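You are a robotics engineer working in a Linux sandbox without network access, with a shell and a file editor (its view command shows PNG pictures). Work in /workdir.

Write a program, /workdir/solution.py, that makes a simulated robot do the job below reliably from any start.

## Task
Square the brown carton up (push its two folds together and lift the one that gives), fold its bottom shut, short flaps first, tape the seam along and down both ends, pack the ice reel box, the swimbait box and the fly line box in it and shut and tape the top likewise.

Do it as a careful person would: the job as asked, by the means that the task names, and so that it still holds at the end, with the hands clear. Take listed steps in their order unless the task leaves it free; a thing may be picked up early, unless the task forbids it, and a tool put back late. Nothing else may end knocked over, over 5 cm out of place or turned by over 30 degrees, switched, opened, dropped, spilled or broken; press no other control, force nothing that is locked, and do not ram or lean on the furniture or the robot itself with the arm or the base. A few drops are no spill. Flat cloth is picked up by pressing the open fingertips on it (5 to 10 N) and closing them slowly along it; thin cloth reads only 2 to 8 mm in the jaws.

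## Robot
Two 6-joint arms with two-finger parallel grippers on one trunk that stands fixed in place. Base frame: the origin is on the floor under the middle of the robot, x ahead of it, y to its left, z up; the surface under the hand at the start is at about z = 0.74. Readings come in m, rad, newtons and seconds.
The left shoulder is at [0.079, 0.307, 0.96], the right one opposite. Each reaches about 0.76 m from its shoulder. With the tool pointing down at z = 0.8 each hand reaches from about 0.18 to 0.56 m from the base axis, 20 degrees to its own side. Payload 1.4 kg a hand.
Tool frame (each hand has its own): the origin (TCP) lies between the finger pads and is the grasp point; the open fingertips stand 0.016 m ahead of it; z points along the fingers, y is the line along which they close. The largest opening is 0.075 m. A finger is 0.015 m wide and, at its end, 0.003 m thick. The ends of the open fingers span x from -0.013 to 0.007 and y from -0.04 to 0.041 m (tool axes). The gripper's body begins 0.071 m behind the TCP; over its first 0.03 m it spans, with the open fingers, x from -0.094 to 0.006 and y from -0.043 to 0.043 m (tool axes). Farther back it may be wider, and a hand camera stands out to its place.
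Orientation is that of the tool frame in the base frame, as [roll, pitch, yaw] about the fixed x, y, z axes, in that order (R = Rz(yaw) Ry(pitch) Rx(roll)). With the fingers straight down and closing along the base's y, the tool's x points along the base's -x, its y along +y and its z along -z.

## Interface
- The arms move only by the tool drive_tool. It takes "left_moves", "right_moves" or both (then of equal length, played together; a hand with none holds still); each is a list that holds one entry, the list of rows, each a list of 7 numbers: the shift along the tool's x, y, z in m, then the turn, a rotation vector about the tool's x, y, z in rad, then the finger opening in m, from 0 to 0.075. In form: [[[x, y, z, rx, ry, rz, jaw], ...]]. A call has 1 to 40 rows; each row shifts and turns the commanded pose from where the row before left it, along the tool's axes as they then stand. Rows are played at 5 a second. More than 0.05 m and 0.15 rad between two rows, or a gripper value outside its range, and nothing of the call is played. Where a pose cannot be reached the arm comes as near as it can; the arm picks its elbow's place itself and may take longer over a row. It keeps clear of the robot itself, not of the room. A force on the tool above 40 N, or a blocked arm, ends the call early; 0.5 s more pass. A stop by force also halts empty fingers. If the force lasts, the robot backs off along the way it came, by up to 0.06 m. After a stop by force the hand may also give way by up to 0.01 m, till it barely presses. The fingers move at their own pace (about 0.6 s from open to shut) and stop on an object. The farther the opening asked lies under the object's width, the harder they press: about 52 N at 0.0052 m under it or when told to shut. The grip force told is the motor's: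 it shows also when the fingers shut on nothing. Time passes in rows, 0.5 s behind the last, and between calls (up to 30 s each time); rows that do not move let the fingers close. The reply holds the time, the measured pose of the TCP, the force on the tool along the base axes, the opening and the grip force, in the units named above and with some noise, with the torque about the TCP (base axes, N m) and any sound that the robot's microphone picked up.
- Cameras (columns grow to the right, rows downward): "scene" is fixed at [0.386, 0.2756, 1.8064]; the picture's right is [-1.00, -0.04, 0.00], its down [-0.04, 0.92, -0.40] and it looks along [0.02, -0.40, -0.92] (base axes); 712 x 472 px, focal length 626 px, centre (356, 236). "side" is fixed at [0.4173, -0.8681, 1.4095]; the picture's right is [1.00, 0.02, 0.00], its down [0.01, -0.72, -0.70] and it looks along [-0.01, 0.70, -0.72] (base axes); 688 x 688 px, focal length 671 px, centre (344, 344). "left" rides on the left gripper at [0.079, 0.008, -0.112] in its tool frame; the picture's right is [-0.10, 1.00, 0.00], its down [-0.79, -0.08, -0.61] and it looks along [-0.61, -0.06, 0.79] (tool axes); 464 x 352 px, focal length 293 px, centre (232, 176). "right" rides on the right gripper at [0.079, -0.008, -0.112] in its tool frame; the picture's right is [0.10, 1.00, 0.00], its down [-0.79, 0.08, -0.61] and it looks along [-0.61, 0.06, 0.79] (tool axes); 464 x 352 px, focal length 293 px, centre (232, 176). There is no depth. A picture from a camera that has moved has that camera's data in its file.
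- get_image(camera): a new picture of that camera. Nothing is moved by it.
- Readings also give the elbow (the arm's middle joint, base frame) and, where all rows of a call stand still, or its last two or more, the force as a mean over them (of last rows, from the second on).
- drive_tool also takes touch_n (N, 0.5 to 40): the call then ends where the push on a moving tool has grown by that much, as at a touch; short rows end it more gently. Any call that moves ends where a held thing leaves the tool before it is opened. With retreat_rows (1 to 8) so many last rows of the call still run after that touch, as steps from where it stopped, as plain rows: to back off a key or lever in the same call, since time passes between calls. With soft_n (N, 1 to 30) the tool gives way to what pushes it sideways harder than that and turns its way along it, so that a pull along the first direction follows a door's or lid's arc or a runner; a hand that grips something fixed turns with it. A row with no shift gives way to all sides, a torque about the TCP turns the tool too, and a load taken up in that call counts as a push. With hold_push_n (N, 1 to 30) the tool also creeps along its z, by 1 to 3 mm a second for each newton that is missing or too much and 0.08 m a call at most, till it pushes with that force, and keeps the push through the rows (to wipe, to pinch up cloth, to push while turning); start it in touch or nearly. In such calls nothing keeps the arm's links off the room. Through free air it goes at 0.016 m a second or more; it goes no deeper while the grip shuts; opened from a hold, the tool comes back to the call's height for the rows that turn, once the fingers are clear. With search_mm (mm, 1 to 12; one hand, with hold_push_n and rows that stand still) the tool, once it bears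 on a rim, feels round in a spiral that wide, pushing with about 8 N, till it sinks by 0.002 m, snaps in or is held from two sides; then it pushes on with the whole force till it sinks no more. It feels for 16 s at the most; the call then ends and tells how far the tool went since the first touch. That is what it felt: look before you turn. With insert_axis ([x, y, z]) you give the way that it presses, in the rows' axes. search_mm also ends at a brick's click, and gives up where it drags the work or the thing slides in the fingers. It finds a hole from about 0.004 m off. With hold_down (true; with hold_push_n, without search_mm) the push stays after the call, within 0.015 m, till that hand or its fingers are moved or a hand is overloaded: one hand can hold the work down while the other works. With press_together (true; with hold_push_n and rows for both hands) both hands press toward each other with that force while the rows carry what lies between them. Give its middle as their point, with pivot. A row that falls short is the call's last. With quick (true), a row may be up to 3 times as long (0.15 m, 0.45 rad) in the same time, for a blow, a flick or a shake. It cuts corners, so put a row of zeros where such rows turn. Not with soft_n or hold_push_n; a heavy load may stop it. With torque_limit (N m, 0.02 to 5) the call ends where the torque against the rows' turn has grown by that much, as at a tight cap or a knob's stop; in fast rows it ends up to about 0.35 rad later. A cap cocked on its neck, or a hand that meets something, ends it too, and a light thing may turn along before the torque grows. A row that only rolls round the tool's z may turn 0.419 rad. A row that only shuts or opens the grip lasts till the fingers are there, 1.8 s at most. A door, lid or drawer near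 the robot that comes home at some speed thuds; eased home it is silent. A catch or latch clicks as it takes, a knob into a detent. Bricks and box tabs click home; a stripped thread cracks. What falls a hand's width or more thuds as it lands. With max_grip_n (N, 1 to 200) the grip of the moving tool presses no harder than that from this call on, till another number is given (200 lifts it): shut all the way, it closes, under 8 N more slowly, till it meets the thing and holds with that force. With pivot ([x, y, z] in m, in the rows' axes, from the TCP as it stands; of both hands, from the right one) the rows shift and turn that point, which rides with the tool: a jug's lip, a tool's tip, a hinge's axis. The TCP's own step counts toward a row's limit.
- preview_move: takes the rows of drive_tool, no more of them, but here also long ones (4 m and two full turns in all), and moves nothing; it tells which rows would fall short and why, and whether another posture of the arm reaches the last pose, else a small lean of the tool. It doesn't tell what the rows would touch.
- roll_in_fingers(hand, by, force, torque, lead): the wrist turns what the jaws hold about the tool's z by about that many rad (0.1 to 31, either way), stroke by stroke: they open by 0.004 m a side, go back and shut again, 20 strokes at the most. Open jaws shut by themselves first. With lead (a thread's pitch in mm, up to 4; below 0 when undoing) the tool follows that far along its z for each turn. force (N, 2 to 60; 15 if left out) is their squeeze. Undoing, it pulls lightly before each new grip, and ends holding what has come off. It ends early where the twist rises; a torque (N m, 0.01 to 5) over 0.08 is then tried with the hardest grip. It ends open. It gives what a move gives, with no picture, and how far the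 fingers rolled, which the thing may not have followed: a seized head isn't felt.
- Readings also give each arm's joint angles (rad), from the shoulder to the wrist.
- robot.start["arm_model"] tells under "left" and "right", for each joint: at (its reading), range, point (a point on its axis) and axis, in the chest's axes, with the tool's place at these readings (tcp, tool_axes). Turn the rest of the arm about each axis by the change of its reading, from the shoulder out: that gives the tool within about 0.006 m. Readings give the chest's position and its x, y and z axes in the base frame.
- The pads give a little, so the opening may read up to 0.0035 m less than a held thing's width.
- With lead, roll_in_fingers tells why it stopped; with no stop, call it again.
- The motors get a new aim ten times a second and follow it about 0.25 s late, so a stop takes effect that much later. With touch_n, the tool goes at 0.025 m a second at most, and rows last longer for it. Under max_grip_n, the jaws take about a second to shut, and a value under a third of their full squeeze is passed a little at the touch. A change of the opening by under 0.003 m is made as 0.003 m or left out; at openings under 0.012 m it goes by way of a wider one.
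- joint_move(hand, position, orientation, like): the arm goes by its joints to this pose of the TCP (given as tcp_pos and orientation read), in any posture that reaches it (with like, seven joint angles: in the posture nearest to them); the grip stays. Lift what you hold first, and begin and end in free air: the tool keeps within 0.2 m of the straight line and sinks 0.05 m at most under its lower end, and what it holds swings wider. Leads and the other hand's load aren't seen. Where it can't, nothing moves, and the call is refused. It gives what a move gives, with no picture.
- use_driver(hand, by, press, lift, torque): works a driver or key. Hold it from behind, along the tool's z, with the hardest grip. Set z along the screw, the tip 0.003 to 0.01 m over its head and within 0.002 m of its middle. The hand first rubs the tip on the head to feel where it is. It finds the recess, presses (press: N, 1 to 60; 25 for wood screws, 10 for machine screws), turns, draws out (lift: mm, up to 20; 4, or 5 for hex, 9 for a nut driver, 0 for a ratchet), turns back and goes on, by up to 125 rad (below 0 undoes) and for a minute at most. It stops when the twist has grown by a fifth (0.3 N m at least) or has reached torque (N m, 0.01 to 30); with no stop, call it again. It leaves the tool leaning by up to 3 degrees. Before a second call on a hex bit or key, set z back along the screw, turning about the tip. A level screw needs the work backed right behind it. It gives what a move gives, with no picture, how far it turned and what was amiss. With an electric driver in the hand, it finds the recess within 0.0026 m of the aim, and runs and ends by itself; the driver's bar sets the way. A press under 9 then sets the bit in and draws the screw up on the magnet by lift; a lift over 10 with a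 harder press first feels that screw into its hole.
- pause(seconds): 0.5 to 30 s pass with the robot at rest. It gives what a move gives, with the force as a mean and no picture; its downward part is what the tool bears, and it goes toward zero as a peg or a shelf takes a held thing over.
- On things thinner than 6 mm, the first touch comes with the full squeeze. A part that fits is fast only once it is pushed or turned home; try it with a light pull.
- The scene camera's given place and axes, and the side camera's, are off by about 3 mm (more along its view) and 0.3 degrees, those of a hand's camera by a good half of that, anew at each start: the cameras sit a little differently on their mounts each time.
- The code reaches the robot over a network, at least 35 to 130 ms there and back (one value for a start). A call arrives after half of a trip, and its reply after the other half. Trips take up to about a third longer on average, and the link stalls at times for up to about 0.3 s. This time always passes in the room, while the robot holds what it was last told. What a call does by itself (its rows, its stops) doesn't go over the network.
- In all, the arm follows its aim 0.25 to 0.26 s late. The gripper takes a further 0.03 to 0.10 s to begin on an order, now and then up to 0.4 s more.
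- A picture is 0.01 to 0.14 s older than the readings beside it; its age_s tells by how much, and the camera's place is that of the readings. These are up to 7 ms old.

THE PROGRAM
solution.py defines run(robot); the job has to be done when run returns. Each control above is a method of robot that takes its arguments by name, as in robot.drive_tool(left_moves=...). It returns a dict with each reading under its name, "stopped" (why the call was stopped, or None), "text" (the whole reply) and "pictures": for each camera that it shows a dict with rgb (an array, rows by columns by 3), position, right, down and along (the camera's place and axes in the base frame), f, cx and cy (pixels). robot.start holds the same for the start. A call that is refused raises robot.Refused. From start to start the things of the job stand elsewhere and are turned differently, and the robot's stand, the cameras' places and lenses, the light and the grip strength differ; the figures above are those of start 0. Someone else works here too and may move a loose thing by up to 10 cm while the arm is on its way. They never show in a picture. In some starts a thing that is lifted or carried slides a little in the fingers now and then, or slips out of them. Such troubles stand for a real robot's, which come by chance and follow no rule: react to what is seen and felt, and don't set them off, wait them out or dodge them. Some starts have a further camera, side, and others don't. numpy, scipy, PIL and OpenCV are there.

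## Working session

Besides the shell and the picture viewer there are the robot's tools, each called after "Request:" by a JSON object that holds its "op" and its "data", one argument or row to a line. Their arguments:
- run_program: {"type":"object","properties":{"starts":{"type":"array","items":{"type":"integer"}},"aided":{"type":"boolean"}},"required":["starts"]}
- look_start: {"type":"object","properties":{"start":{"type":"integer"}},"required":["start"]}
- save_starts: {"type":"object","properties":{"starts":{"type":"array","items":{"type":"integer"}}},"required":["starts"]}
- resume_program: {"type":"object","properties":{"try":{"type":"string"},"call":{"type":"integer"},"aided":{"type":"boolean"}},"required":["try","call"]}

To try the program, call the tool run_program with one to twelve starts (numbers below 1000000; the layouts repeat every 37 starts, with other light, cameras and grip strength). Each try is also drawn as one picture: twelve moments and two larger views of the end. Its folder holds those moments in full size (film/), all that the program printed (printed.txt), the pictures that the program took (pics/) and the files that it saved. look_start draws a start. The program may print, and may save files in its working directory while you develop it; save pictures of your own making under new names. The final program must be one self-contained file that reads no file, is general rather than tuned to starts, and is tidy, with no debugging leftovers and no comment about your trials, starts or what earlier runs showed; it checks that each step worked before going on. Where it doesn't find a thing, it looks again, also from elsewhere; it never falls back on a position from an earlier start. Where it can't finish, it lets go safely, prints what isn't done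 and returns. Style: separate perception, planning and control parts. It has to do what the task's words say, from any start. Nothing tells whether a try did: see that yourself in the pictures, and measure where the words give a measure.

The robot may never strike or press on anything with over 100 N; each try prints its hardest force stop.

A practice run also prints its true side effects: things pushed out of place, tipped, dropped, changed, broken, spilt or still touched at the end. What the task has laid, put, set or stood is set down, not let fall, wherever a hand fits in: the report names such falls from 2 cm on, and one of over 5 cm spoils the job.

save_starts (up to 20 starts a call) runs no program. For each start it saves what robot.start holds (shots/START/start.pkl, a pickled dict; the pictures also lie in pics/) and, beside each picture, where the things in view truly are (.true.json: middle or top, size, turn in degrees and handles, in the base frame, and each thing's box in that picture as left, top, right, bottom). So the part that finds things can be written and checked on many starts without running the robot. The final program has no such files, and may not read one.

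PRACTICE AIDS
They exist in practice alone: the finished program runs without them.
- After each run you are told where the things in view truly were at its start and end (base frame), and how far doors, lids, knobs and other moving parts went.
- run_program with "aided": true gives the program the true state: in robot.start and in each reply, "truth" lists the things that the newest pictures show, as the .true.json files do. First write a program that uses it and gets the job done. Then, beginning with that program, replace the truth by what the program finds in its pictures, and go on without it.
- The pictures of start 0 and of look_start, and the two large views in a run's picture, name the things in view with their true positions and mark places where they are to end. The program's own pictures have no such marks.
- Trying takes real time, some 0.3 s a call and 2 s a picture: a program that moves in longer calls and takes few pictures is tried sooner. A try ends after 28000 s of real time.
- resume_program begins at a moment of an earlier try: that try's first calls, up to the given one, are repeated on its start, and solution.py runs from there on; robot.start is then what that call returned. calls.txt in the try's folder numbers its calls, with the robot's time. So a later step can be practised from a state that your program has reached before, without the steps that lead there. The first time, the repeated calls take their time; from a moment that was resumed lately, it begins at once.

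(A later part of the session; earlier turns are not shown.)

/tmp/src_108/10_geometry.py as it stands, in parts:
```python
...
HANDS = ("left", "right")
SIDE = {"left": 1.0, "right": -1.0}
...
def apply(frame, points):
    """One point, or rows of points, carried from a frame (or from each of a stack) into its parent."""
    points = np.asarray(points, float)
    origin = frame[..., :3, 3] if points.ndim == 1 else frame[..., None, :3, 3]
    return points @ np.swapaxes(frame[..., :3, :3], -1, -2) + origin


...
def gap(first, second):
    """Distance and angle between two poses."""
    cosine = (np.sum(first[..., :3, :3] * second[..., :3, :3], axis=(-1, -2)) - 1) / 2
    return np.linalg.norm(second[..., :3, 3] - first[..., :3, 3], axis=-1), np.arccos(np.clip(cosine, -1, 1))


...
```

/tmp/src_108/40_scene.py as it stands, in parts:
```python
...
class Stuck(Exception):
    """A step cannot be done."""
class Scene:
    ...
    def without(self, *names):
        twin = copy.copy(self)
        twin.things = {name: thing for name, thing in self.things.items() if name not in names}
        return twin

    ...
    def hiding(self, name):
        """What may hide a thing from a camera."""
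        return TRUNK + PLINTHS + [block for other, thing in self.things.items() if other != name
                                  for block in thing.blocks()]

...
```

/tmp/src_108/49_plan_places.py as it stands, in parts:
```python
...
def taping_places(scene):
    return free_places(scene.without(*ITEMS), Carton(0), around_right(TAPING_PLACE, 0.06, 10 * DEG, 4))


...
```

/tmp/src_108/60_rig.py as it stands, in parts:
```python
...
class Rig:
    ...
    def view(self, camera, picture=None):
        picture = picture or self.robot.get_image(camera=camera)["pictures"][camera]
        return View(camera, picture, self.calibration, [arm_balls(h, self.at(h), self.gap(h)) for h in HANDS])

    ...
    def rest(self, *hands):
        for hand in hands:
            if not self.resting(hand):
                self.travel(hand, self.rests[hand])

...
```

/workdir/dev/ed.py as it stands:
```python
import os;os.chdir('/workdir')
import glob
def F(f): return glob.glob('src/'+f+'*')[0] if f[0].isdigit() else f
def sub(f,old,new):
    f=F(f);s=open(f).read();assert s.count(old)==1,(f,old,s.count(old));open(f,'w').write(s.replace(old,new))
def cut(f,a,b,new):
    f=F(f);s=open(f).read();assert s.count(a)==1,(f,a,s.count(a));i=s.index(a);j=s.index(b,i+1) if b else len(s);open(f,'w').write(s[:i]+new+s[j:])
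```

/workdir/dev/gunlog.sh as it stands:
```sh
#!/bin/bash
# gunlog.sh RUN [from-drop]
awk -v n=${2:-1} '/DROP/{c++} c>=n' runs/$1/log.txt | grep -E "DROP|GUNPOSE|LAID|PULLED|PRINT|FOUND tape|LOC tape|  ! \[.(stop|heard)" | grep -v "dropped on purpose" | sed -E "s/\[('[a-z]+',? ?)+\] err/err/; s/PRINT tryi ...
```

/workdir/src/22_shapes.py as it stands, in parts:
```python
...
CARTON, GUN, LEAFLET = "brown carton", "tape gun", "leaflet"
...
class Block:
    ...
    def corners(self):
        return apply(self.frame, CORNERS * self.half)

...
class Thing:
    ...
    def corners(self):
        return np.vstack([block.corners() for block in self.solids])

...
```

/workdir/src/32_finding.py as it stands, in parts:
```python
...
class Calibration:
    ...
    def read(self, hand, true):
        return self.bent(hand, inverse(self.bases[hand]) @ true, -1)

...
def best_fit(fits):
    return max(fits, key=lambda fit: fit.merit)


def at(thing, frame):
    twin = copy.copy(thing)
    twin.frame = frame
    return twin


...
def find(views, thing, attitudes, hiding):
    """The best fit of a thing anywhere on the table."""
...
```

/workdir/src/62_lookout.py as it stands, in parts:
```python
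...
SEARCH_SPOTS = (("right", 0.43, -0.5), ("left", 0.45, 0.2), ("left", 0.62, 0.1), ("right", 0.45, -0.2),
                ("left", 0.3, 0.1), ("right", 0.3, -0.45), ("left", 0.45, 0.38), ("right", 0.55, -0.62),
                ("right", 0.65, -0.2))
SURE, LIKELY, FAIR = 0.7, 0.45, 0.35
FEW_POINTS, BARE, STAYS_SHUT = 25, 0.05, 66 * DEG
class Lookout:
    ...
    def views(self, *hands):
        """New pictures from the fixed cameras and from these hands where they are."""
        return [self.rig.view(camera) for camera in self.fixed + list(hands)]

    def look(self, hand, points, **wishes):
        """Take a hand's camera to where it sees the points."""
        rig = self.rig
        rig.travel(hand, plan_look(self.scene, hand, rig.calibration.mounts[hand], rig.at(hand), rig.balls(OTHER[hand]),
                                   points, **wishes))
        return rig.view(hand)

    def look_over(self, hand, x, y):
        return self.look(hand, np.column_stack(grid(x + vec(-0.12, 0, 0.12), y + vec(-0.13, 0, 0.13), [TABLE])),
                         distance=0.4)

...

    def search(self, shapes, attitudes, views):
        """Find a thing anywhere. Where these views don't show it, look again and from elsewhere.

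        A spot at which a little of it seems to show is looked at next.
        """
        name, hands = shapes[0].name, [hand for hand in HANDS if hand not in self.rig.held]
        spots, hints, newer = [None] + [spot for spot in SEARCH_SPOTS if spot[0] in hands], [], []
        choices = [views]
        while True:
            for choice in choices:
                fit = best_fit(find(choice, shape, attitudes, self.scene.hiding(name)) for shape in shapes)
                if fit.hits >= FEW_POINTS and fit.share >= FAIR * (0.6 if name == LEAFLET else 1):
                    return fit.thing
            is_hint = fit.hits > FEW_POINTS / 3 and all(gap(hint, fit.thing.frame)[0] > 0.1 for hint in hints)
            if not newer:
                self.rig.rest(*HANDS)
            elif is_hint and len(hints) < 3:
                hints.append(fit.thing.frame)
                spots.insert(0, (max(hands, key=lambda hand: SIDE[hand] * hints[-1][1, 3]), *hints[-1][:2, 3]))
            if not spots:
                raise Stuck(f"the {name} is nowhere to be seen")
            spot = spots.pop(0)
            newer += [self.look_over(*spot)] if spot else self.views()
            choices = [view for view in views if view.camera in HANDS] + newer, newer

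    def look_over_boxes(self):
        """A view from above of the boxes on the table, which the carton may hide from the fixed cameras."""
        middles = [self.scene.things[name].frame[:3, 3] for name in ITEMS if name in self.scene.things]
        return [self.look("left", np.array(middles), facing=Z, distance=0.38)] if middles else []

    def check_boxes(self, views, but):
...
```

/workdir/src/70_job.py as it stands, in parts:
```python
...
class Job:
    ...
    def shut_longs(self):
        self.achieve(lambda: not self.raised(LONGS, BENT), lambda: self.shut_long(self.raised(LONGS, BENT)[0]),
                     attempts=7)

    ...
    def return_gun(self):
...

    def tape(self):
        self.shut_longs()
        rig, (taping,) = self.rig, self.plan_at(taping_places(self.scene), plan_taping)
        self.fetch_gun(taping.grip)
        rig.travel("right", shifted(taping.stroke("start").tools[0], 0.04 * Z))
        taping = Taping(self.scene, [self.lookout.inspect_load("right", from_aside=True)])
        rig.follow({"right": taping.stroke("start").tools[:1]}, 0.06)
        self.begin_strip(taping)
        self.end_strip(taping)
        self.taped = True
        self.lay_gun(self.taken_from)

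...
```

```bash
cd /workdir && ls runs/109_start314/pics/*.png | tail -14 | tr '\n' ' '; python3 dev/crop.py 0.66 -0.48 0.77 0.2 4 330 $(ls runs/109_start314/pics/*_{right,scene,side}.png | sort | tail -8); cat src/42_plan_looks.py | sed -n 1,60p
```

```text
runs/109_start314/pics/529_side.png runs/109_start314/pics/531_left.png runs/109_start314/pics/535_scene.png runs/109_start314/pics/536_side.png runs/109_start314/pics/538_right.png runs/109_start314/pics/540_right.png runs/109_start314/pics/543_left.png runs/109_start314/pics/545_left.png runs/109_start314/pics/547_right.png runs/109_start314/pics/550_left.png runs/109_start314/pics/552_right.png runs/109_start314/pics/554_left.png runs/109_start314/pics/556_right.png runs/109_start314/pics/559_right.png # ----------------------------------------------------------------------------------------------
# Planning: where to look from, and where to wait
# ----------------------------------------------------------------------------------------------

@functools.cache
def postures(hand):
    """Many roomy postures of an arm over the table, as joint angles and tool poses."""
    random = np.random.default_rng(0)
    joints = random.uniform(JOINT_LOW + 0.2, JOINT_HIGH - 0.2, (200000, 6))
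    joints[:, 0] = SIDE[hand] * random.uniform(-1.3, 0.7, len(joints))
    tools = arm_forward(hand, joints)[0]
    x, _, z = tools[:, :3, 3].T
    keep = (x > 0.2) & (z > 0.8) & (z < 1.15) & (tools[:, 2, 2] < 0.2)
    keep &= np.abs(arm_posture(hand, tools)[0] - joints).max(axis=-1) < 0.01
    joints, tools = joints[keep], tools[keep]
    keep = own_room(arm_balls(hand, tools, OPEN)) > 0.04
    return joints[keep], tools[keep]


def stride(first, second):
    """How far apart two postures are, by the joint that takes longest."""
    return np.abs((first - second) * (1, 1, 1, 0.6, 0.5, 0.4)).max(axis=-1)


def plan_look(scene, hand, mount, now, other_arm, points, unlike=(), facing=None, distance=0.33):
    """A tool pose from which the hand's camera sees the points: near to the present one and unlike earlier ones.

    Where the points lie on a face, facing is its normal.
    """
    joints, tools = postures(hand)
    cameras = tools @ mount
    across, down, depth = np.moveaxis(apply(inverse(cameras), points), -1, 0)
    seen = (depth > 0.14) & (np.abs(across) < 0.7 * depth) & (down > -0.54 * depth) & (down < 0.2 * depth)
    score = seen.mean(axis=1) - 2 * np.abs(depth.mean(axis=1) - distance)
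    score -= 0.15 * stride(joints, arm_posture(hand, now)[0])
    if len(unlike):
        earlier = arm_posture(hand, np.array(unlike))[0]
        score += 0.5 * np.minimum(np.linalg.norm(joints[:, None] - earlier, axis=-1).min(axis=1), 1.6)
    if facing is not None:
        score += 1.5 * np.minimum(unit(cameras[:, :3, 3] - points.mean(axis=0)) @ facing, 0.75)
    order = np.argsort(-score)[:1500]
    balls = arm_balls(hand, tools[order], OPEN)
    order = order[(clearance(balls, scene.blocks() + [TABLE_BLOCK]) > 0.04) & (apart(balls, other_arm) > 0.25)][:80]
    if not len(order):
        raise NoWay("the arms find no way to take a look")
    hidden = [np.any([block.hides(eye, points) for block in TRUNK + scene.blocks()
                      if block.distance(points).max() > 0.005], axis=0).mean() for eye in cameras[order, :3, 3]]
    return tools[order[np.argmax(score[order] - hidden)]]


def plan_rest(hand, eyes):
    """A pose to wait in, drawn back to the side, that hides little of the work from these fixed cameras."""
    yaw, out, height = grid(SIDE[hand] * np.arange(0.2, 1.3, 0.2), vec(0.2, 0.25), vec(0.96, 1.04, 1.12))
    outward = swung(X, Y, yaw)
    tools = pose(ARM_BASE[hand] * (1, 1, 0) + out[:, None] * outward + height[:, None] * Z,
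                 tool_axes(swung(-Z, outward, 3 * (height - 0.9)), -outward))
    balls = arm_balls(hand, tools, OPEN)[:, PALM.start:]
    score = np.minimum(reach_margin(hand, tools), 0.3) + 5 * np.minimum(own_room(arm_balls(hand, tools, OPEN)), 0.04)
    points = np.column_stack(grid(np.linspace(0.25, 0.55, 5), np.linspace(-0.35, 0.15, 7), (0.76, 0.9)))
    for eye in eyes:
```

View /workdir/v/a.jpg

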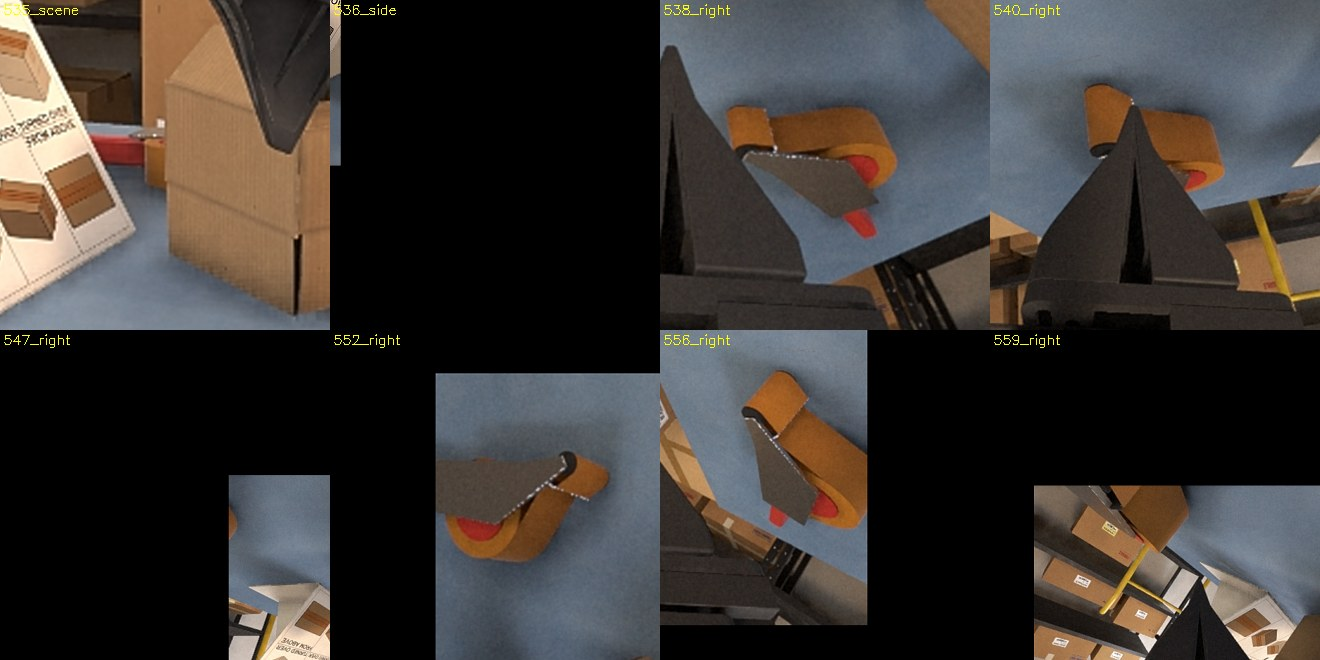

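```bash
cd /workdir && python3 - <<'E'
exec(open('dev/ed.py').read())
cut('62','    def search(self','    def look_over_boxes','''    def search(self, shapes, attitudes, views):
        """Find a thing anywhere. Where these views don't show it, look again and from elsewhere.

        A spot at which a little of it seems to show is looked at from above.
        """
        name, hands = shapes[0].name, [hand for hand in HANDS if hand not in self.rig.held]
        spots, hints, newer = [spot for spot in SEARCH_SPOTS if spot[0] in hands], [], []
        choices = [views]
        while True:
            for choice in choices:
                fit = best_fit(find(choice, shape, attitudes, self.scene.hiding(name)) for shape in shapes)
                if fit.hits >= FEW_POINTS and fit.share >= FAIR * (0.6 if name == LEAFLET else 1):
                    return fit.thing
            frame = fit.thing.frame
            earlier = [tool for hint, tool in hints if gap(hint, frame)[0] < 0.1]
            if not newer:
                self.rig.rest(*HANDS)
                newest = self.views()
            elif fit.hits > FEW_POINTS / 3 and len(earlier) < 2 and len(hints) < 4:
                hand = max(hands, key=lambda hand: SIDE[hand] * frame[1, 3])
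                newest = [self.look(hand, apply(frame, fit.thing.corners()), unlike=earlier, facing=Z)]
                hints.append((frame, self.rig.at(hand)))
            elif spots:
                newest = [self.look_over(*spots.pop(0))]
            else:
                raise Stuck(f"the {name} is nowhere to be seen")
            newer += newest
            choices = [view for view in views if view.camera in HANDS] + newer, newer, newest

''')
E
sed -n 60,140p src/32_finding.py; awk '/DROP/{c++} c>=3' runs/109_start321/log.txt | grep -E "DROP|GUNPOSE|PRINT|LOC brown|PULLED|LAID" | cut -c1-200 | head -40
```

```text
        return self.bases[hand] @ self.bent(hand, read, 1)

    def read(self, hand, true):
        return self.bent(hand, inverse(self.bases[hand]) @ true, -1)

    def camera(self, camera, given):
        if camera in HANDS:
            given = self.true(camera, given @ inverse(self.mounts[camera])) @ self.mounts[camera]
        error = self.values[24:].reshape(-1, 6)[self.cameras.index(camera)]
        return given @ pose(error[:3], rot(error[3:]))

    def fit(self, views, carton, hiding):
        """Fit all errors, and the carton's place, to its outline in many views."""
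        start, count = carton.frame, len(self.values)
        spread = np.concatenate([self.doubt, PLACE_DOUBT / 3, np.full(2 * len(views), 0.001)])
        values = np.zeros(len(spread))

        def misses(trial):
            self.take(trial[:count])
            carton.frame = nudged(start, trial[count:count + 3])
            for view in views:
                view.frame = self.camera(view.camera, view.given)
            blocks = carton.blocks()
            return np.concatenate([line.misses(blocks) for line in lines])

        for within in (0.036, 0.03) + NARROWING:
            lines = [Outline(view, carton.blocks(), hiding).search("card", within) for view in views]
            values = adjust(misses, weights_of(lines), values, spread, within / 3, drifts_of(lines))
            left_over = misses(values)
        return Fit(carton, *agreement(lines, left_over))


class Fit:
    """A thing as fitted to some views: how many points of its outline they show, and what share lie on edges."""

    def __init__(self, thing, hits, shown):
        self.thing, self.hits, self.shown, self.share = thing, hits, shown, hits / max(shown, 1)
        self.merit = hits * self.share


def best_fit(fits):
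    return max(fits, key=lambda fit: fit.merit)


def at(thing, frame):
    twin = copy.copy(thing)
    twin.frame = frame
    return twin


def variants(thing, holder=None):
    """The thing as a function of the values that pictures can correct, and how far each may be off."""
    if holder is not None:
        seat = inverse(holder) @ thing.frame
        return lambda values: at(thing, holder @ pose(values[:3], rot(values[3:6])) @ seat), GRIP_DOUBT
    if thing.name == GUN and quarters_over(thing.frame) % 2:
        return (lambda values: at(thing, nudged(thing.frame, values) @ turned(pose(), values[3] * Z, ROLL)),
                np.append(PLACE_DOUBT, 6 * DEG))
    if not isinstance(thing, Carton) or thing.is_flat():
        return lambda values: at(thing, nudged(thing.frame, values)), PLACE_DOUBT

    unbent, braced = np.abs(thing.upper) < 12 * DEG, max(*thing.upper[:2], *thing.lower[:2]) > 80 * DEG
    lean, upper = thing.lean * (not braced), thing.upper * ~unbent

    def shape(values):
        carton = thing.changed(lean=lean + values[3], upper=upper + values[4:])
        return at(carton, carton.resting(nudged(thing.frame, values)))

    loose = np.select([unbent, np.abs(upper - SHUT) < 12 * DEG], [2, 1], 8) if thing.stands() else np.ones(4)
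    return shape, np.concatenate([PLACE_DOUBT, np.append(2 if braced else 5 if thing.stands() else 20, loose) * DEG])


def refined(views, thing, hiding, narrowing=NARROWING, holder=None):
    """Fit a thing to the views from nearby: on the table, or in the fingers of a tool at the holder's pose.

    No camera is known exactly, so each view may drift a little across its line of sight.
    """
    shape, own_spread = variants(thing, holder)
    count, spread = len(own_spread), np.append(own_spread, np.repeat([view.doubt for view in views], 2))
    values = np.zeros(len(spread))
    (colour, _), = thing.parts.items()
[467 764s] DROP 3 13/18  0.0
PRINT trying again: dropped on purpose
[473 771s] LOC brown carton (0.392,-0.169,0.867,-25) ['sc', 'si'] err[ 0.6 -0.7  1. ] -0.4d lean-1.0 up[92. 91. 48. 41.]  w89 b 91 90 47 43 t 0 0 1? 1 @0.425,-0.099,0.866 y155 t90
[482 780s] LOC brown carton (0.392,-0.168,0.867,-25) ['ri', 'le', 'sc', 'si'] err[ 0.5 -0.4  1. ] -0.2d lean-1.1 up[92. 91. 48. 46.]  w89 b 91 90 47 43 t 0 0 1 1 @0.425,-0.099,0.866 y155 t90
[484 784s] GUNPOSE over 0 pitch 0 [0.483, -0.329, 0.769] -112.0 0 [[0.501, -0.235, 0.769]] 
[488 788s] GUNPOSE over 0 pitch 0 [0.483, -0.329, 0.769] -112.0 0 [[0.501, -0.235, 0.769]] 
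[492 796s] LOC brown carton (0.392,-0.166,0.867,-25) ['sc', 'si', 'le'] err[0.8 1.6 1. ] -0.4d lean-0.7 up[91. 91. 48. 44.]  w89 b 91 90 47 43 t 0? 0 1 1 @0.425,-0.099,0.866 y155 t90
[504 812s] LOC brown carton (0.379,-0.135,0.867,-46) ['ri', 'sc', 'si'] err[-0.7  0.8  1. ] +0.2d lean-2.3 up[91. 91. 49. 43.]  w88 b 91 90 47 44 t 0 0 1? 0 @0.437,-0.084,0.866 y134 t90
PRINT trying again: the arms find no way to tape the seam
[511 824s] LOC brown carton (0.380,-0.137,0.867,-46) ['sc', 'si'] err[ 0.6 -1.6  1. ] +0.1d lean-2.5 up[91. 91. 48. 42.]  w88 b 91 90 47 44 t 0 0? 1? 0 @0.437,-0.084,0.866 y134 t90
[521 834s] LOC brown carton (0.380,-0.136,0.867,-46) ['ri', 'le', 'sc', 'si'] err[ 0.6 -0.3  1. ] +0.2d lean-2.6 up[91. 91. 48. 42.]  w88 b 91 90 47 44 t 0 0 1 0 @0.437,-0.084,0.866 y134 t90
[523 838s] GUNPOSE over 0 pitch 0 [0.483, -0.329, 0.769] -112.0 0 [[0.502, -0.235, 0.769]] 
[527 844s] GUNPOSE over 0 pitch 0 [0.483, -0.329, 0.769] -112.0 0 [[0.502, -0.235, 0.769]] 
PRINT trying again: the arms find no way to tape the seam
[533 854s] LOC brown carton (0.380,-0.137,0.867,-46) ['sc', 'si'] err[ 0.6 -1.7  1. ] +0.1d lean-2.5 up[91. 91. 48. 42.]  w88 b 91 90 47 44 t 0 0 1? 0 @0.437,-0.084,0.866 y134 t90
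[543 864s] LOC brown carton (0.379,-0.136,0.867,-46) ['ri', 'le', 'sc', 'si'] err[-0.4 -1.   1. ] +0.0d lean-2.4 up[91. 91. 48. 42.]  w88 b 91 90 47 44 t 0 0 1 0 @0.437,-0.084,0.866 y134 t90
[546 868s] GUNPOSE over 0 pitch 0 [0.483, -0.329, 0.769] -112.0 0 [[0.502, -0.235, 0.769]] 
[550 874s] GUNPOSE over 0 pitch 0 [0.483, -0.329, 0.769] -112.0 0 [[0.502, -0.235, 0.769]] 
PRINT trying again: the arms find no way to tape the seam
[556 885s] LOC brown carton (0.380,-0.137,0.867,-46) ['sc', 'si'] err[ 0.6 -1.6  1. ] +0.1d lean-2.5 up[91. 91. 48. 42.]  w88 b 91 90 47 44 t 0 0? 1? 0 @0.437,-0.084,0.866 y134 t90
[565 894s] LOC brown carton (0.380,-0.136,0.867,-46) ['ri', 'le', 'sc', 'si'] err[ 0.2 -0.7  1. ] +0.1d lean-2.5 up[91. 91. 48. 42.]  w88 b 91 90 47 44 t 0 0 1 0 @0.437,-0.084,0.866 y134 t90
[567 898s] GUNPOSE over 0 pitch 0 [0.483, -0.329, 0.769] -112.0 0 [[0.502, -0.235, 0.769]] 
[571 903s] GUNPOSE over 0 pitch 0 [0.483, -0.329, 0.769] -112.0 0 [[0.502, -0.235, 0.769]] 
PRINT trying again: the arms find no way to tape the seam
[576 912s] LOC brown carton (0.380,-0.137,0.867,-46) ['sc', 'si'] err[ 0.6 -1.6  1. ] +0.1d lean-2.5 up[91. 91. 48. 42.]  w88 b 91 90 47 44 t 0 0? 1? 0 @0.437,-0.084,0.866 y134 t90
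[585 921s] LOC brown carton (0.380,-0.136,0.867,-46) ['ri', 'le', 'sc', 'si'] err[-0.  -0.7  1. ] +0.1d lean-2.5 up[91. 91. 48. 42.]  w88 b 91 90 47 44 t 0 0 1 0 @0.437,-0.084,0.866 y134 t90
[587 925s] GUNPOSE over 0 pitch 0 [0.483, -0.329, 0.769] -112.0 0 [[0.502, -0.235, 0.769]] 
[591 931s] GUNPOSE over 0 pitch 0 [0.483, -0.329, 0.769] -112.0 0 [[0.502, -0.235, 0.769]] 
PRINT trying again: the arms find no way to tape the seam
[596 940s] LOC brown carton (0.380,-0.137,0.867,-46) ['sc', 'si'] err[ 0.6 -1.6  1. ] +0.1d lean-2.5 up[91. 91. 48. 42.]  w88 b 91 90 47 44 t 0 0 1? 0 @0.437,-0.084,0.866 y134 t90
[605 949s] LOC brown carton (0.380,-0.136,0.867,-46) ['ri', 'le', 'sc', 'si'] err[ 0.3 -0.5  1. ] +0.1d lean-2.5 up[91. 91. 48. 42.]  w88 b 91 90 47 44 t 0 0 1 0 @0.437,-0.084,0.866 y134 t90
[607 953s] GUNPOSE over 0 pitch 0 [0.483, -0.329, 0.769] -112.0 0 [[0.502, -0.235, 0.769]] 
[611 958s] GUNPOSE over 0 pitch 0 [0.483, -0.329, 0.769] -112.0 0 [[0.502, -0.235, 0.769]] 
PRINT trying again: the arms find no way to tape the seam
[618 970s] LOC brown carton (0.380,-0.137,0.867,-46) ['sc', 'si'] err[ 0.6 -1.6  1. ] +0.1d lean-2.5 up[91. 91. 48. 42.]  w88 b 91 90 47 44 t 0 0 1? 0 @0.437,-0.084,0.866 y134 t90
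[629 980s] LOC brown carton (0.381,-0.135,0.867,-46) ['ri', 'le', 'sc', 'si'] err[ 0.8 -0.2  1. ] +0.1d lean-2.6 up[91. 91. 48. 42.]  w88 b 91 90 47 44 t 0 0 1 0 @0.437,-0.084,0.866 y134 t90
[632 985s] GUNPOSE over 0 pitch 0 [0.483, -0.329, 0.769] -112.0 0 [[0.502, -0.235, 0.769]] 
[637 992s] GUNPOSE over 0 pitch 0 [0.483, -0.329, 0.769] -112.0 0 [[0.502, -0.235, 0.769]] 
PRINT FAILED 7 taping the bottom Stuck('too many attempts have failed') achieve:2813<seal:3205<run:3484
```

```bash
cd /workdir && cat src/48_plan_tape.py src/49_plan_places.py
```

```text
# ----------------------------------------------------------------------------------------------
# Planning: taping. The roller goes up the end wall at +x, along the seam and down the other end wall.
# It presses only on the faces and rounds the corners freely; the left hand holds the carton meanwhile
# ----------------------------------------------------------------------------------------------

ON_END, ON_TOP = INSIDE[0] / 2 + BOARD + ROLLER_RADIUS, LID + ROLLER_RADIUS
START_PUSH, TOP_PUSH, END_PUSH, HOLD_PUSHES, HOLD_OPENING = 6.5, 10, 8, (20, 18), 0.03
TAPE_BEGIN, TAPE_END, OVER_FLAPS, OVER_TOP = 0.004, 0.007, 0.07, 0.035


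def roller_legs(first, last):
    """The roller's x and z, the gun's slope in degrees and the push along x and z; first and last are slopes.

    The tape parts if the roller takes hold again far from where it left off, so the corners are rounded closely.
    """
    return {
        "start": [(ON_END + 0.03, TAPE_BEGIN, first, 0, 0), (ON_END, TAPE_BEGIN, first, 0, 0),
                  (ON_END, TAPE_BEGIN, first, -START_PUSH, 0), (ON_END, 0.044, first, -START_PUSH, 0)],
        "ease": [(ON_END, 0.044, first, 0, 0)],
        "corner": [(ON_END, 0.044, first, 0, 0), (0.134, 0.058, first, 0, 0), (0.129, 0.072, -86, 0, 0),
                   (0.105, 0.072, -82, 0, 0), (0.103, ON_TOP, -82, 0, 0), (0.103, ON_TOP, -82, 0, -TOP_PUSH),
                   (0.04, ON_TOP, -78, -1, -TOP_PUSH)],
        "seam": [(-0.03, ON_TOP, -65, -1, -TOP_PUSH), (-0.102, ON_TOP, -50, -1, -TOP_PUSH),
                 (-0.102, ON_TOP, -50, -1, 0), (-0.112, 0.07, -48, 0, 0), (-0.136, 0.068, last, 0, 0),
                 (-0.138, 0.041, last, 0, 0)],
        "end": [(-0.138, 0.041, last, 0, 0), (-ON_END, 0.041, last, 0, 0), (-ON_END, 0.041, last, END_PUSH, 0),
                (-ON_END, TAPE_END, last, END_PUSH, -1)],
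        "again": [(-ON_END, 0.025, last, END_PUSH, 0), (-ON_END, 0.025, last, END_PUSH + 2, 0),
                  (-ON_END, TAPE_END - 0.005, last, END_PUSH + 2, -1)],
        "cut": [(-ON_END, TAPE_END, -48, END_PUSH, 0), (-ON_END - 0.005, TAPE_END - 0.002, -60, END_PUSH, 0),
                (-ON_END - 0.005, TAPE_END - 0.002, -60, 0, 0), (-ON_END - 0.035, TAPE_END + 0.01, -60, 0, 0)],
    }


def roller_stroke(carton, grip, leg):
    x, z, slope, *push = np.array(leg, float).T
    ahead, up = swung(X, Z, slope * DEG), swung(Z, -X, slope * DEG)
    guns = placed(ROLLER, np.stack([ahead, up, cross(ahead, up)], axis=-1), np.column_stack([x, 0 * x, z]))
    forces = np.column_stack([push[0], 0 * x, push[1]]) @ carton.frame[:3, :3].T
    return Stroke("right", carton.frame @ guns @ grip, forces, apply(inverse(grip), ROLLER))


class Hold:
    """Candidate poses, in the carton's frame, in which the left fingertips lie on a spot of its shut top."""

    def __init__(self, scene, axes, spots, opening, hover, costs=0):
        self.points = np.where(axes[:, 2:, 0] > 0, TIP_HEEL, TIP_TOE)
        self.grips = placed(self.points, axes, spots + LID * Z)
        tools = scene.carton.frame @ self.grips
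        score = worth("left", [tools, shifted(tools, hover * Z)], opening, scene.blocks(CARTON, GUN))
        balls = arm_balls("left", tools, opening)
        body = clearance(balls[:, PALM.start:], [scene.carton.folded(range(4), SHUT).hull()])
        self.score = np.minimum(score, PER_METRE * (body - 0.004)) - costs
        self.good = np.argsort(-self.score)[:np.clip(np.sum(self.score > 0), 1, 250)]
        self.balls = balls[self.good]

    def beside(self, other_arm):
        """The worth, pose and touching point of the best candidate, given all that the other arm sweeps."""
        links = 5 * (spacing(self.balls[:, LINKS], other_arm) - 0.035)
        score = np.min([self.score[self.good], apart(self.balls, other_arm), links], axis=0)
        score += 0.05 * self.score[self.good]
        return score.max(), self.grips[self.good[score.argmax()]], self.points[self.good[score.argmax()]]


def seam_hold(scene):
    """The open fingers stand astride the seam, so that each closes one long flap.

    They press near the middle, as a carton that stands on its flaps would else tip away from the roller.
    """
    tilt, camera, along = grid(np.arange(0, 71, 5) * DEG, vec(-1, 1), vec(-0.07, -0.055, -0.04))
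    axes = tool_axes(swung(-Z, X, tilt), camera[:, None] * swung(X, Z, tilt))
    return Hold(scene, axes, along[:, None] * X, 0.05, OVER_FLAPS, 7 * (along.max() - along))


def top_hold(scene):
    """Both fingertips press on the top, so that the carton does not slide away from the roller."""
    tilt, azimuth, camera, x, y = grid(np.arange(10, 71, 10) * DEG, np.arange(0, 360, 15) * DEG, vec(-1, 1),
                                       vec(-0.03, 0, 0.03, 0.06), vec(0, 0.03, 0.05))
    axes = tool_axes(swung(-Z, swung(X, Y, azimuth), tilt), camera[:, None] * swung(swung(X, Y, azimuth), Z, tilt))
    return Hold(scene, axes, np.column_stack([x, y, 0 * x]), HOLD_OPENING, OVER_TOP, 0.4 * y + 0.3 * np.abs(x))


class Taping:
    """The grip on the gun, its slopes at both ends and the left hand's two holds, for the carton as it stands."""

    def __init__(self, scene, grips=None):
        self.scene, self.load = scene, scene.things[GUN].load
        self.blocks = scene.blocks(CARTON, GUN) + [TABLE_BLOCK]
        grips = gun_grip(np.ones(3), np.full(3, -0.045), vec(0, 10, 20) * DEG) if grips is None else grips
        holds, plans = (seam_hold(scene), top_hold(scene)), []
        for grip in grips:
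            start = max((self.rated(grip, first, 0, ["start", "corner"], holds[0]) for first in (-86, -92, -100)),
                        key=lambda plan: plan[0])
            end = max((self.rated(grip, 0, last, ["end", "cut"], holds[1]) for last in (-40, -35, -30)),
                      key=lambda plan: plan[0] + 0.003 * plan[2])
            rest = self.rated(grip, 0, end[2], ["seam"])[0]
            plans.append((min(start[0], end[0], rest) + 0.05 * (start[0] + end[0]), grip, start, end))
        self.worth, self.grip, start, end = plans[best(vec(*[plan[0] for plan in plans]), "tape the seam")]
        self.legs, self.holds = roller_legs(start[1], end[2]), (start[3], end[3])

    def rated(self, grip, first, last, names, hold=None):
        legs = roller_legs(first, last)
        tools = roller_stroke(self.scene.carton, grip, sum((legs[name] for name in names), [])).tools
        score = worth("right", tools[:, None], 0.022, self.blocks, self.load(grip))[0]
        if hold is None or score < LEAST:
            return score - LEAST * (score < LEAST), first, last, None
        swept = arm_balls("right", tools[[0, len(tools) // 2, -1]], 0.022, self.load(grip)[::2])
        held, *touch = hold.beside(np.delete(swept, np.r_[1:14, 16:29], axis=1).reshape(-1, 4))
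        return min(score, held), first, last, touch

    def stroke(self, name):
        return roller_stroke(self.scene.carton, self.grip, self.legs[name])

    def pressed(self, index, heights, pushes):
        """A stroke of the left hand through some heights over one of its holds."""
        grip, point = self.holds[index]
        tools = shifted(self.scene.carton.frame @ grip, vec(*heights)[:, None] * Z)
        return Stroke("left", tools, -vec(*pushes)[:, None] * Z, point)

    def backed(self, name, hold):
        """A leg on an end wall, and the end of a hold kept up so that it takes most of the roller's sideways push."""
        roller = self.stroke(name)
        forces = hold.forces[-1] - 0.65 * roller.forces * (1, 1, 0)
        return roller, Stroke("left", [hold.tools[-1]] * len(forces), forces, hold.points[-1])

    def left_over_top(self, index, tool):
        """How far the left fingertips of a tool at this pose are over the shut carton's top."""
        return apply(inverse(self.scene.carton.frame) @ tool, self.holds[index][1])[2] - LID


def plan_taping(scene):
    taping = Taping(scene)
    return taping.worth, taping


# ----------------------------------------------------------------------------------------------
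# Planning: the places on the table at which both arms can do each part of the work
# ----------------------------------------------------------------------------------------------

SQUARING_PLACE = upright(vec(0.41, -0.06, TABLE), -105 * DEG)
LYING_PLACE = upright(vec(0.425, -0.11, TABLE), -113 * DEG)
TAPING_PLACE = upright(vec(0.425, -0.19, TABLE), -45 * DEG)
ROLLING_PLACE = upright(vec(0.425, -0.09, TABLE), -95 * DEG)
PACKING_PLACE = upright(vec(0.335, 0.075, TABLE), -44 * DEG)
WORK_AREA = Block(pose((0.36, -0.18, TABLE)), (0.44, 0.66, 0.2))


def around(place, shift, turn):
    """Places near one, the nearest first."""
    steps = np.linspace(-1, 1, 9)
    x, y, yaw = grid(shift * steps, shift * steps, turn * steps[::2])
    order = np.argsort(np.hypot(x, y) + 0.15 * np.abs(yaw), kind="stable")
    return shifted(place @ upright(vec(0, 0, 0), yaw), np.column_stack([x, y, 0 * x]))[order]


def free_places(scene, carton, places, attitude=np.eye(3), room=0.025, overhang=0.015):
    """The carton's poses at those places where it has the table under it and keeps clear of other things."""
    frames = carton.resting(places @ pose(axes=attitude))
    rim = apply(frames, at(carton, pose()).hull().rim(0, 0.03))
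    rooms = clearance(with_radii(rim, np.zeros(rim.shape[1])), scene.blocks(CARTON) + TRUNK)
    free = rooms > np.clip(rooms.max() - 0.003, 0, room)
    support = scene.inland(rim).min(axis=1) + overhang
    return some(frames[free & (support > min(0, support[free].max(initial=-0.03) - 0.01))], "for the carton")


def either_way(frames):
    """Each pose and its half turn about the vertical."""
    return np.array([frame @ upright(vec(0, 0, 0), turn) for frame in frames for turn in (0, np.pi)])


def around_right(place, shift, turn, rate):
    """Places near one; the nearer to the robot they are, the more they are turned for the right arm's sake."""
    places = around(place, shift, turn)
    return places @ upright(vec(0, 0, 0), -rate * np.maximum(place[0, 3] - places[:, 0, 3], 0))


def taping_places(scene):
    return free_places(scene.without(*ITEMS), Carton(0), around_right(TAPING_PLACE, 0.06, 10 * DEG, 4))


def packing_places(scene):
    return free_places(scene, Carton(0, lower=[SHUT] * 4), around(PACKING_PLACE, 0.08, 20 * DEG), room=0.012,
                       overhang=0.064)


def needed_room(scene, squaring_place):
    """The blocks of air that the carton and the hands will take up."""
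    blocks = [WORK_AREA, Block(packing_places(scene.without(*ITEMS))[0], (0.26, 0.19, 0.3))]
    if scene.carton.is_flat():
        sweep = between(scene.carton.place() @ FLAT_MIDDLE, squaring_place @ FLAT_MIDDLE, np.linspace(0, 1, 6))
        blocks += [Block(frame, np.add(FLAT_SIZE, 0.04)) for frame in sweep]
    return blocks


def intrusion(box, blocks):
    return -min(block.distance(apply(box.frame, box.solids[0].rim(0, 0.02))).min() for block in blocks)


def is_handy(scene, name):
    """Whether the left hand can well take a box with the open carton at its packing place, or a little nearer."""
    place = packing_places(scene.without(*ITEMS))[0]
    nearer = 0.02 * unit((scene.things[name].frame - place)[:3, 3] * (1, 1, 0))
    later = scene.having(Carton(0, lower=[SHUT] * 4, frame=shifted(place, nearer)))
    return np.any(picks(later, name, "left")[1] > 3 * LEAST)


def handy_spots(scene, name, keep_free):
    """Poses for a box outside some blocks, at which it will be handy for packing."""
    box = scene.things[name]
    spots = (spot for spot in parking_spots(scene, name, keep_free, 360)[::5]
             if is_handy(scene.having(at(box, spot)), name))
    return list(itertools.islice(spots, 16))


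def best_place(scene, places, planner):
    """Of the carton's present pose and some places spread widely, the one that suits a piece of work best."""
    frames = [scene.carton.frame, *scene.carton.resting(places[::len(places) // 20 + 1])]
    worths = vec(*[planned_worth(planner, scene.having(at(scene.carton, frame))) for frame in frames])
    return frames[np.argmax(np.minimum(worths, 0.16) - 0.3 * gap(np.array(frames), frames[0])[0])]


def rolling_places(scene):
    """Poses for a carton that stands on its open end, from which it can be rolled onto its side."""
    return free_places(scene, scene.carton, around(ROLLING_PLACE, 0.04, 8 * DEG), rot(np.pi * X), room=0.012)


def lying_places(scene):
    """Poses for a lying carton, with the end at work toward the robot, at which the right hand can take a flap."""
    places = around_right(LYING_PLACE, 0.072, 4 * DEG, 2.5)
    return free_places(scene, scene.carton, places, rot(SHUT * X), room=0.008, overhang=0.06)


def plan_lay_down(scene):
    return plan_squeeze(scene, lying_places(scene)[:30:5])


def plan_stand_up(scene, places):
    """The pinch that stands a lying carton on its far end, at the first of these places if it can."""
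    goals = either_way(np.concatenate([places[:1], places[3:20:8], places[40::40]]))
    return plan_pinch(scene, [scene.carton.resting(goal) for goal in goals], swinging_ways)


def squaring_worths(scene, places):
    """How good these places are for squaring the carton: in reach, on the table and clear of the other things."""
    room, support = flat_room(scene, places)
    return np.min([Squaring(places, FLAT).worth(scene.blocks(CARTON)), 20 * room, 10 * support + 0.1], axis=0)


def stand_up_worth(scene, place):
    return planned_worth(plan_stand_up, scene.having(Carton(0, frame=lying(place, SHUT))), taping_places(scene))


def plan_squaring_place(scene):
    """Where to square the carton, so that it is also handy for standing it up; and the worth of that place."""
    places = around(SQUARING_PLACE, 0.06, 8 * DEG)
    score = squaring_worths(scene, places)
    distance, angle = gap(places, SQUARING_PLACE)
    plans = []
    for index in np.argsort(distance + 0.15 * angle - np.minimum(score, 0.22))[:12]:
        plans.append((places[index], min(score[index], stand_up_worth(scene, places[index]) + 0.02)))
        if plans[-1][1] > 0.2:
            break
    return max(plans, key=lambda plan: plan[1])
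```

```bash
cd /workdir && python3 - <<'E'
exec(open('dev/ed.py').read())
sub('70','''    def tape(self):
        self.shut_longs()
''','''    def tape(self):
        if GUN in self.rig.fallen and gun_is_in_the_way(self.scene):
            self.return_gun()
        self.shut_longs()
''')
sub('49','''def packing_places(scene):''','''def gun_is_in_the_way(scene):
    return gap(taping_places(scene)[0], taping_places(scene.without(GUN))[0])[0] > 0.01


def packing_places(scene):''')
E
for s in 313 315 317 318 319 320; do echo == $s; bash dev/gunlog.sh 109_start$s 1 150 | grep -v "^.*LOC" | sed -E 's/err\[[^]]*\]//; s/\[\[.*//; s/tilt[0-9]+//' | cut -c1-130 | head -60; done | grep -E "==|!|DROP|PULLED|LAID" | cut -c1-120 | head -150
```

```text
== 313
[298 517s] DROP 1 11/43  0.0
[334 562s] LAID (0.370,-0.495,0.769,47) 0 1.0
[343 580s]    ! ['heard: thud']
[345 584s] DROP 2 34/35  0.0
!! the arms find no way to reach the tape gun
[424 727s] PULLED right to (0.543,-0.485,0.769,101) 0
[433 748s] PULLED right to (0.528,-0.495,0.790,106) -1
[442 767s] PULLED right to (0.510,-0.554,0.770,101) 2
[451 783s] PULLED right to (0.442,-0.495,0.770,-178) 2
[468 817s] LAID (0.420,-0.480,0.799,-42) -1 -0.24
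[477 830s] PULLED right to (0.381,-0.545,0.769,-44) 0
[492 850s] LAID (0.370,-0.495,0.769,23) 0 1.0
[503 872s] DROP 3 15/35  0.0
[538 925s] PULLED right to (0.600,-0.620,0.769,82) 0
[548 944s] PULLED right to (0.485,-0.537,0.769,91) 0
[563 963s] LAID (0.370,-0.495,0.769,35) 0 1.0
[574 982s] DROP 4 19/34  0.0
[602 1026s] PULLED right to (0.464,-0.503,0.790,114) -1
[620 1057s] LAID (0.380,-0.360,0.799,-27) -1 -0.24
[630 1071s] PULLED right to (0.327,-0.425,0.769,-59) 0
[645 1091s] LAID (0.370,-0.495,0.769,23) 0 1.0
[672 1133s]    ! ['heard: rip, rip']
[677 1144s]    ! ['heard: rip, rip, rip']
[683 1161s]    ! ['heard: rip, rip, rip, rip']
[690 1177s]    ! ['heard: rip, rip']
[691 1182s]    ! ['heard: snap']
[702 1206s] LAID (0.368,-0.496,0.769,23) 0 1.0
== 315
[370 645s] DROP 1 31/32  0.0
[419 719s] PULLED right to (0.673,-0.432,0.770,127) 2
[428 735s] PULLED right to (0.558,-0.467,0.769,115) 0
[443 753s] LAID (0.520,-0.470,0.769,60) 0 1.0
[454 772s] DROP 2 16/30  0.0
[500 850s] PULLED right to (0.691,-0.459,0.769,110) 0
[509 866s] PULLED right to (0.562,-0.485,0.769,130) 0
[524 886s] LAID (0.520,-0.470,0.769,60) 0 1.0
[533 902s]    ! ['heard: thud']
[535 905s] DROP 3 21/30  0.0
[573 965s] PULLED right to (0.636,-0.424,0.769,141) 0
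[583 983s] PULLED right to (0.572,-0.474,0.769,162) 0
[598 1004s] LAID (0.520,-0.470,0.769,60) 0 1.0
[609 1023s] DROP 4 20/30  0.0
[641 1064s] PULLED right to (0.689,-0.348,0.769,132) 0
[652 1080s] PULLED right to (0.620,-0.448,0.769,147) 0
[662 1100s] PULLED right to (0.515,-0.464,0.769,159) 0
[678 1122s] LAID (0.520,-0.470,0.769,48) 0 1.0
[705 1162s]    ! ['heard: rip, rip']
[710 1172s]    ! ['heard: rip, rip, rip']
[717 1190s]    ! ['heard: rip, rip, rip, rip']
[725 1206s]    ! ['heard: rip, rip']
[726 1212s]    ! ['heard: snap']
[738 1236s] LAID (0.511,-0.458,0.769,49) 0 1.0
== 317
[304 526s] DROP 1 33/34  0.0
[353 600s] PULLED right to (0.618,-0.423,0.769,106) 0
[362 615s] PULLED right to (0.538,-0.472,0.769,119) 0
[377 633s] LAID (0.470,-0.545,0.769,46) 0 1.0
[388 649s] DROP 2 8/31  0.0
[419 696s] PULLED right to (0.444,-0.505,0.769,92) 0
[434 716s] LAID (0.470,-0.545,0.769,34) 0 1.0
[444 731s]    ! ['heard: thud']
[446 734s] DROP 3 22/33  0.0
[477 782s] PULLED right to (0.561,-0.513,0.790,153) -1
[486 805s] PULLED right to (0.587,-0.510,0.789,164) -1
[495 824s] PULLED right to (0.654,-0.598,0.790,166) -1
[504 842s] PULLED right to (0.684,-0.555,0.790,176) -1
[513 860s] PULLED right to (0.657,-0.532,0.827,166) -1
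[530 889s] LAID (0.540,-0.520,0.789,-90) 0 0.94
[541 908s] DROP 4 6/19  0.0
[571 951s] PULLED right to (0.583,-0.473,0.769,-117) 0
[580 964s] PULLED right to (0.581,-0.480,0.769,-118) 0
[589 980s] PULLED right to (0.591,-0.473,0.769,-115) 0
[600 996s] PULLED right to (0.645,-0.483,0.769,-96) 0
[609 1012s] PULLED right to (0.642,-0.484,0.769,-97) 0
[619 1031s] PULLED right to (0.501,-0.510,0.791,-86) 1
[636 1060s] LAID (0.540,-0.520,0.799,-57) -1 -0.24
[645 1075s] PULLED right to (0.456,-0.556,0.769,-84) 0
[660 1096s] LAID (0.470,-0.545,0.769,34) 0 1.0
[688 1138s]    ! ['heard: rip, rip']
[693 1148s]    ! ['heard: rip, rip, rip']
[699 1164s]    ! ['heard: rip, rip, rip, rip']
[707 1179s]    ! ['heard: rip, rip']
[708 1185s]    ! ['heard: snap']
[719 1207s] LAID (0.468,-0.547,0.769,34) 0 1.0
== 318
[368 599s] DROP 1 21/35  0.0
[400 648s] PULLED right to (0.571,-0.534,0.769,141) 0
[411 668s] PULLED right to (0.463,-0.499,0.769,141) 0
[426 687s] LAID (0.420,-0.470,0.769,46) 0 1.0
[435 702s]    ! ['heard: thud']
[437 706s] DROP 2 24/32  0.0
!! the is not where it was
[494 808s] PULLED right to (0.552,-0.533,0.789,123) -1
[503 827s] PULLED right to (0.453,-0.518,0.770,81) 2
!! stopped in row 5 (right hand): the arm was blocked; the commanded pose is now the measured one
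[542 887s] PULLED right to (0.352,-0.414,0.778,-36) 0
[559 915s] LAID (0.540,-0.560,0.799,-27) -1 -0.24
[576 941s] LAID (0.540,-0.440,0.789,-60) 0 0.94
[591 962s] LAID (0.420,-0.470,0.769,34) 0 1.0
[602 983s] DROP 3 18/36  0.0
[648 1054s] PULLED right to (0.470,-0.481,0.791,107) -1
!! stopped in row 3 (right hand): the arm was blocked; the commanded pose is now the measured one
[700 1134s] LAID (0.540,-0.480,0.799,-42) -1 -0.24
[710 1148s] PULLED right to (0.472,-0.538,0.769,-68) 0
[726 1170s] LAID (0.420,-0.470,0.769,34) 0 1.0
[737 1189s] DROP 4 8/33  0.0
[773 1235s] LAID (0.420,-0.470,0.769,46) 0 1.0
[800 1273s]    ! ['heard: rip, rip']
[805 1283s]    ! ['heard: rip, rip, rip']
[812 1301s]    ! ['heard: rip, rip, rip, rip']
[820 1317s]    ! ['heard: rip, rip']
[821 1323s]    ! ['heard: snap']
[832 1346s] LAID (0.422,-0.471,0.769,47) 0 1.0
== 319
[323 536s] DROP 1 9/32  0.0
[355 584s] PULLED right to (0.488,-0.485,0.769,113) 0
[371 603s] LAID (0.470,-0.495,0.769,59) 0 1.0
[380 619s]    ! ['heard: thud']
[382 623s] DROP 2 29/30  0.0
[433 693s] PULLED right to (0.579,-0.387,0.769,101) 0
[442 706s] PULLED right to (0.567,-0.485,0.769,122) 0
[452 725s] PULLED right to (0.459,-0.518,0.769,124) 0
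[468 745s] LAID (0.470,-0.495,0.769,47) 0 1.0
[480 762s] DROP 3 17/32  0.0
[513 814s] PULLED right to (0.598,-0.439,0.769,102) 0
[524 832s] PULLED right to (0.592,-0.411,0.769,102) 0
[535 848s] PULLED right to (0.521,-0.481,0.769,117) 0
[551 868s] LAID (0.470,-0.495,0.769,59) 0 1.0
[562 883s] DROP 4 9/29  0.0
[595 930s] PULLED right to (0.500,-0.473,0.769,105) 0
[610 948s] LAID (0.470,-0.495,0.769,59) 0 1.0
[636 985s]    ! ['heard: rip, rip']
[641 995s]    ! ['heard: rip, rip, rip']
[648 1014s]    ! ['heard: rip, rip, rip, rip']
[656 1030s]    ! ['heard: rip, rip']
[657 1036s]    ! ['heard: snap']
[668 1057s] LAID (0.470,-0.496,0.769,59) 0 1.0
== 320
[270 463s] DROP 1 31/34  0.0
[324 542s] LAID (0.540,-0.560,0.789,-120) 0 0.94
[335 561s] DROP 2 9/19  0.0
[383 634s] PULLED right to (0.504,-0.450,0.769,-112) 0
[394 653s] DROP 3 15/18  0.0
[462 743s] LAID (0.470,-0.470,0.769,46) 0 1.0
[472 759s]    ! ['heard: thud']
[474 763s] DROP 4 26/32  0.0
[521 835s] PULLED right to (0.431,-0.486,0.770,144) 2
!! stopped in row 6 (right hand): the arm was blocked; the commanded pose is now the measured one
[561 900s] PULLED right to (0.351,-0.463,0.778,-56) 0
```

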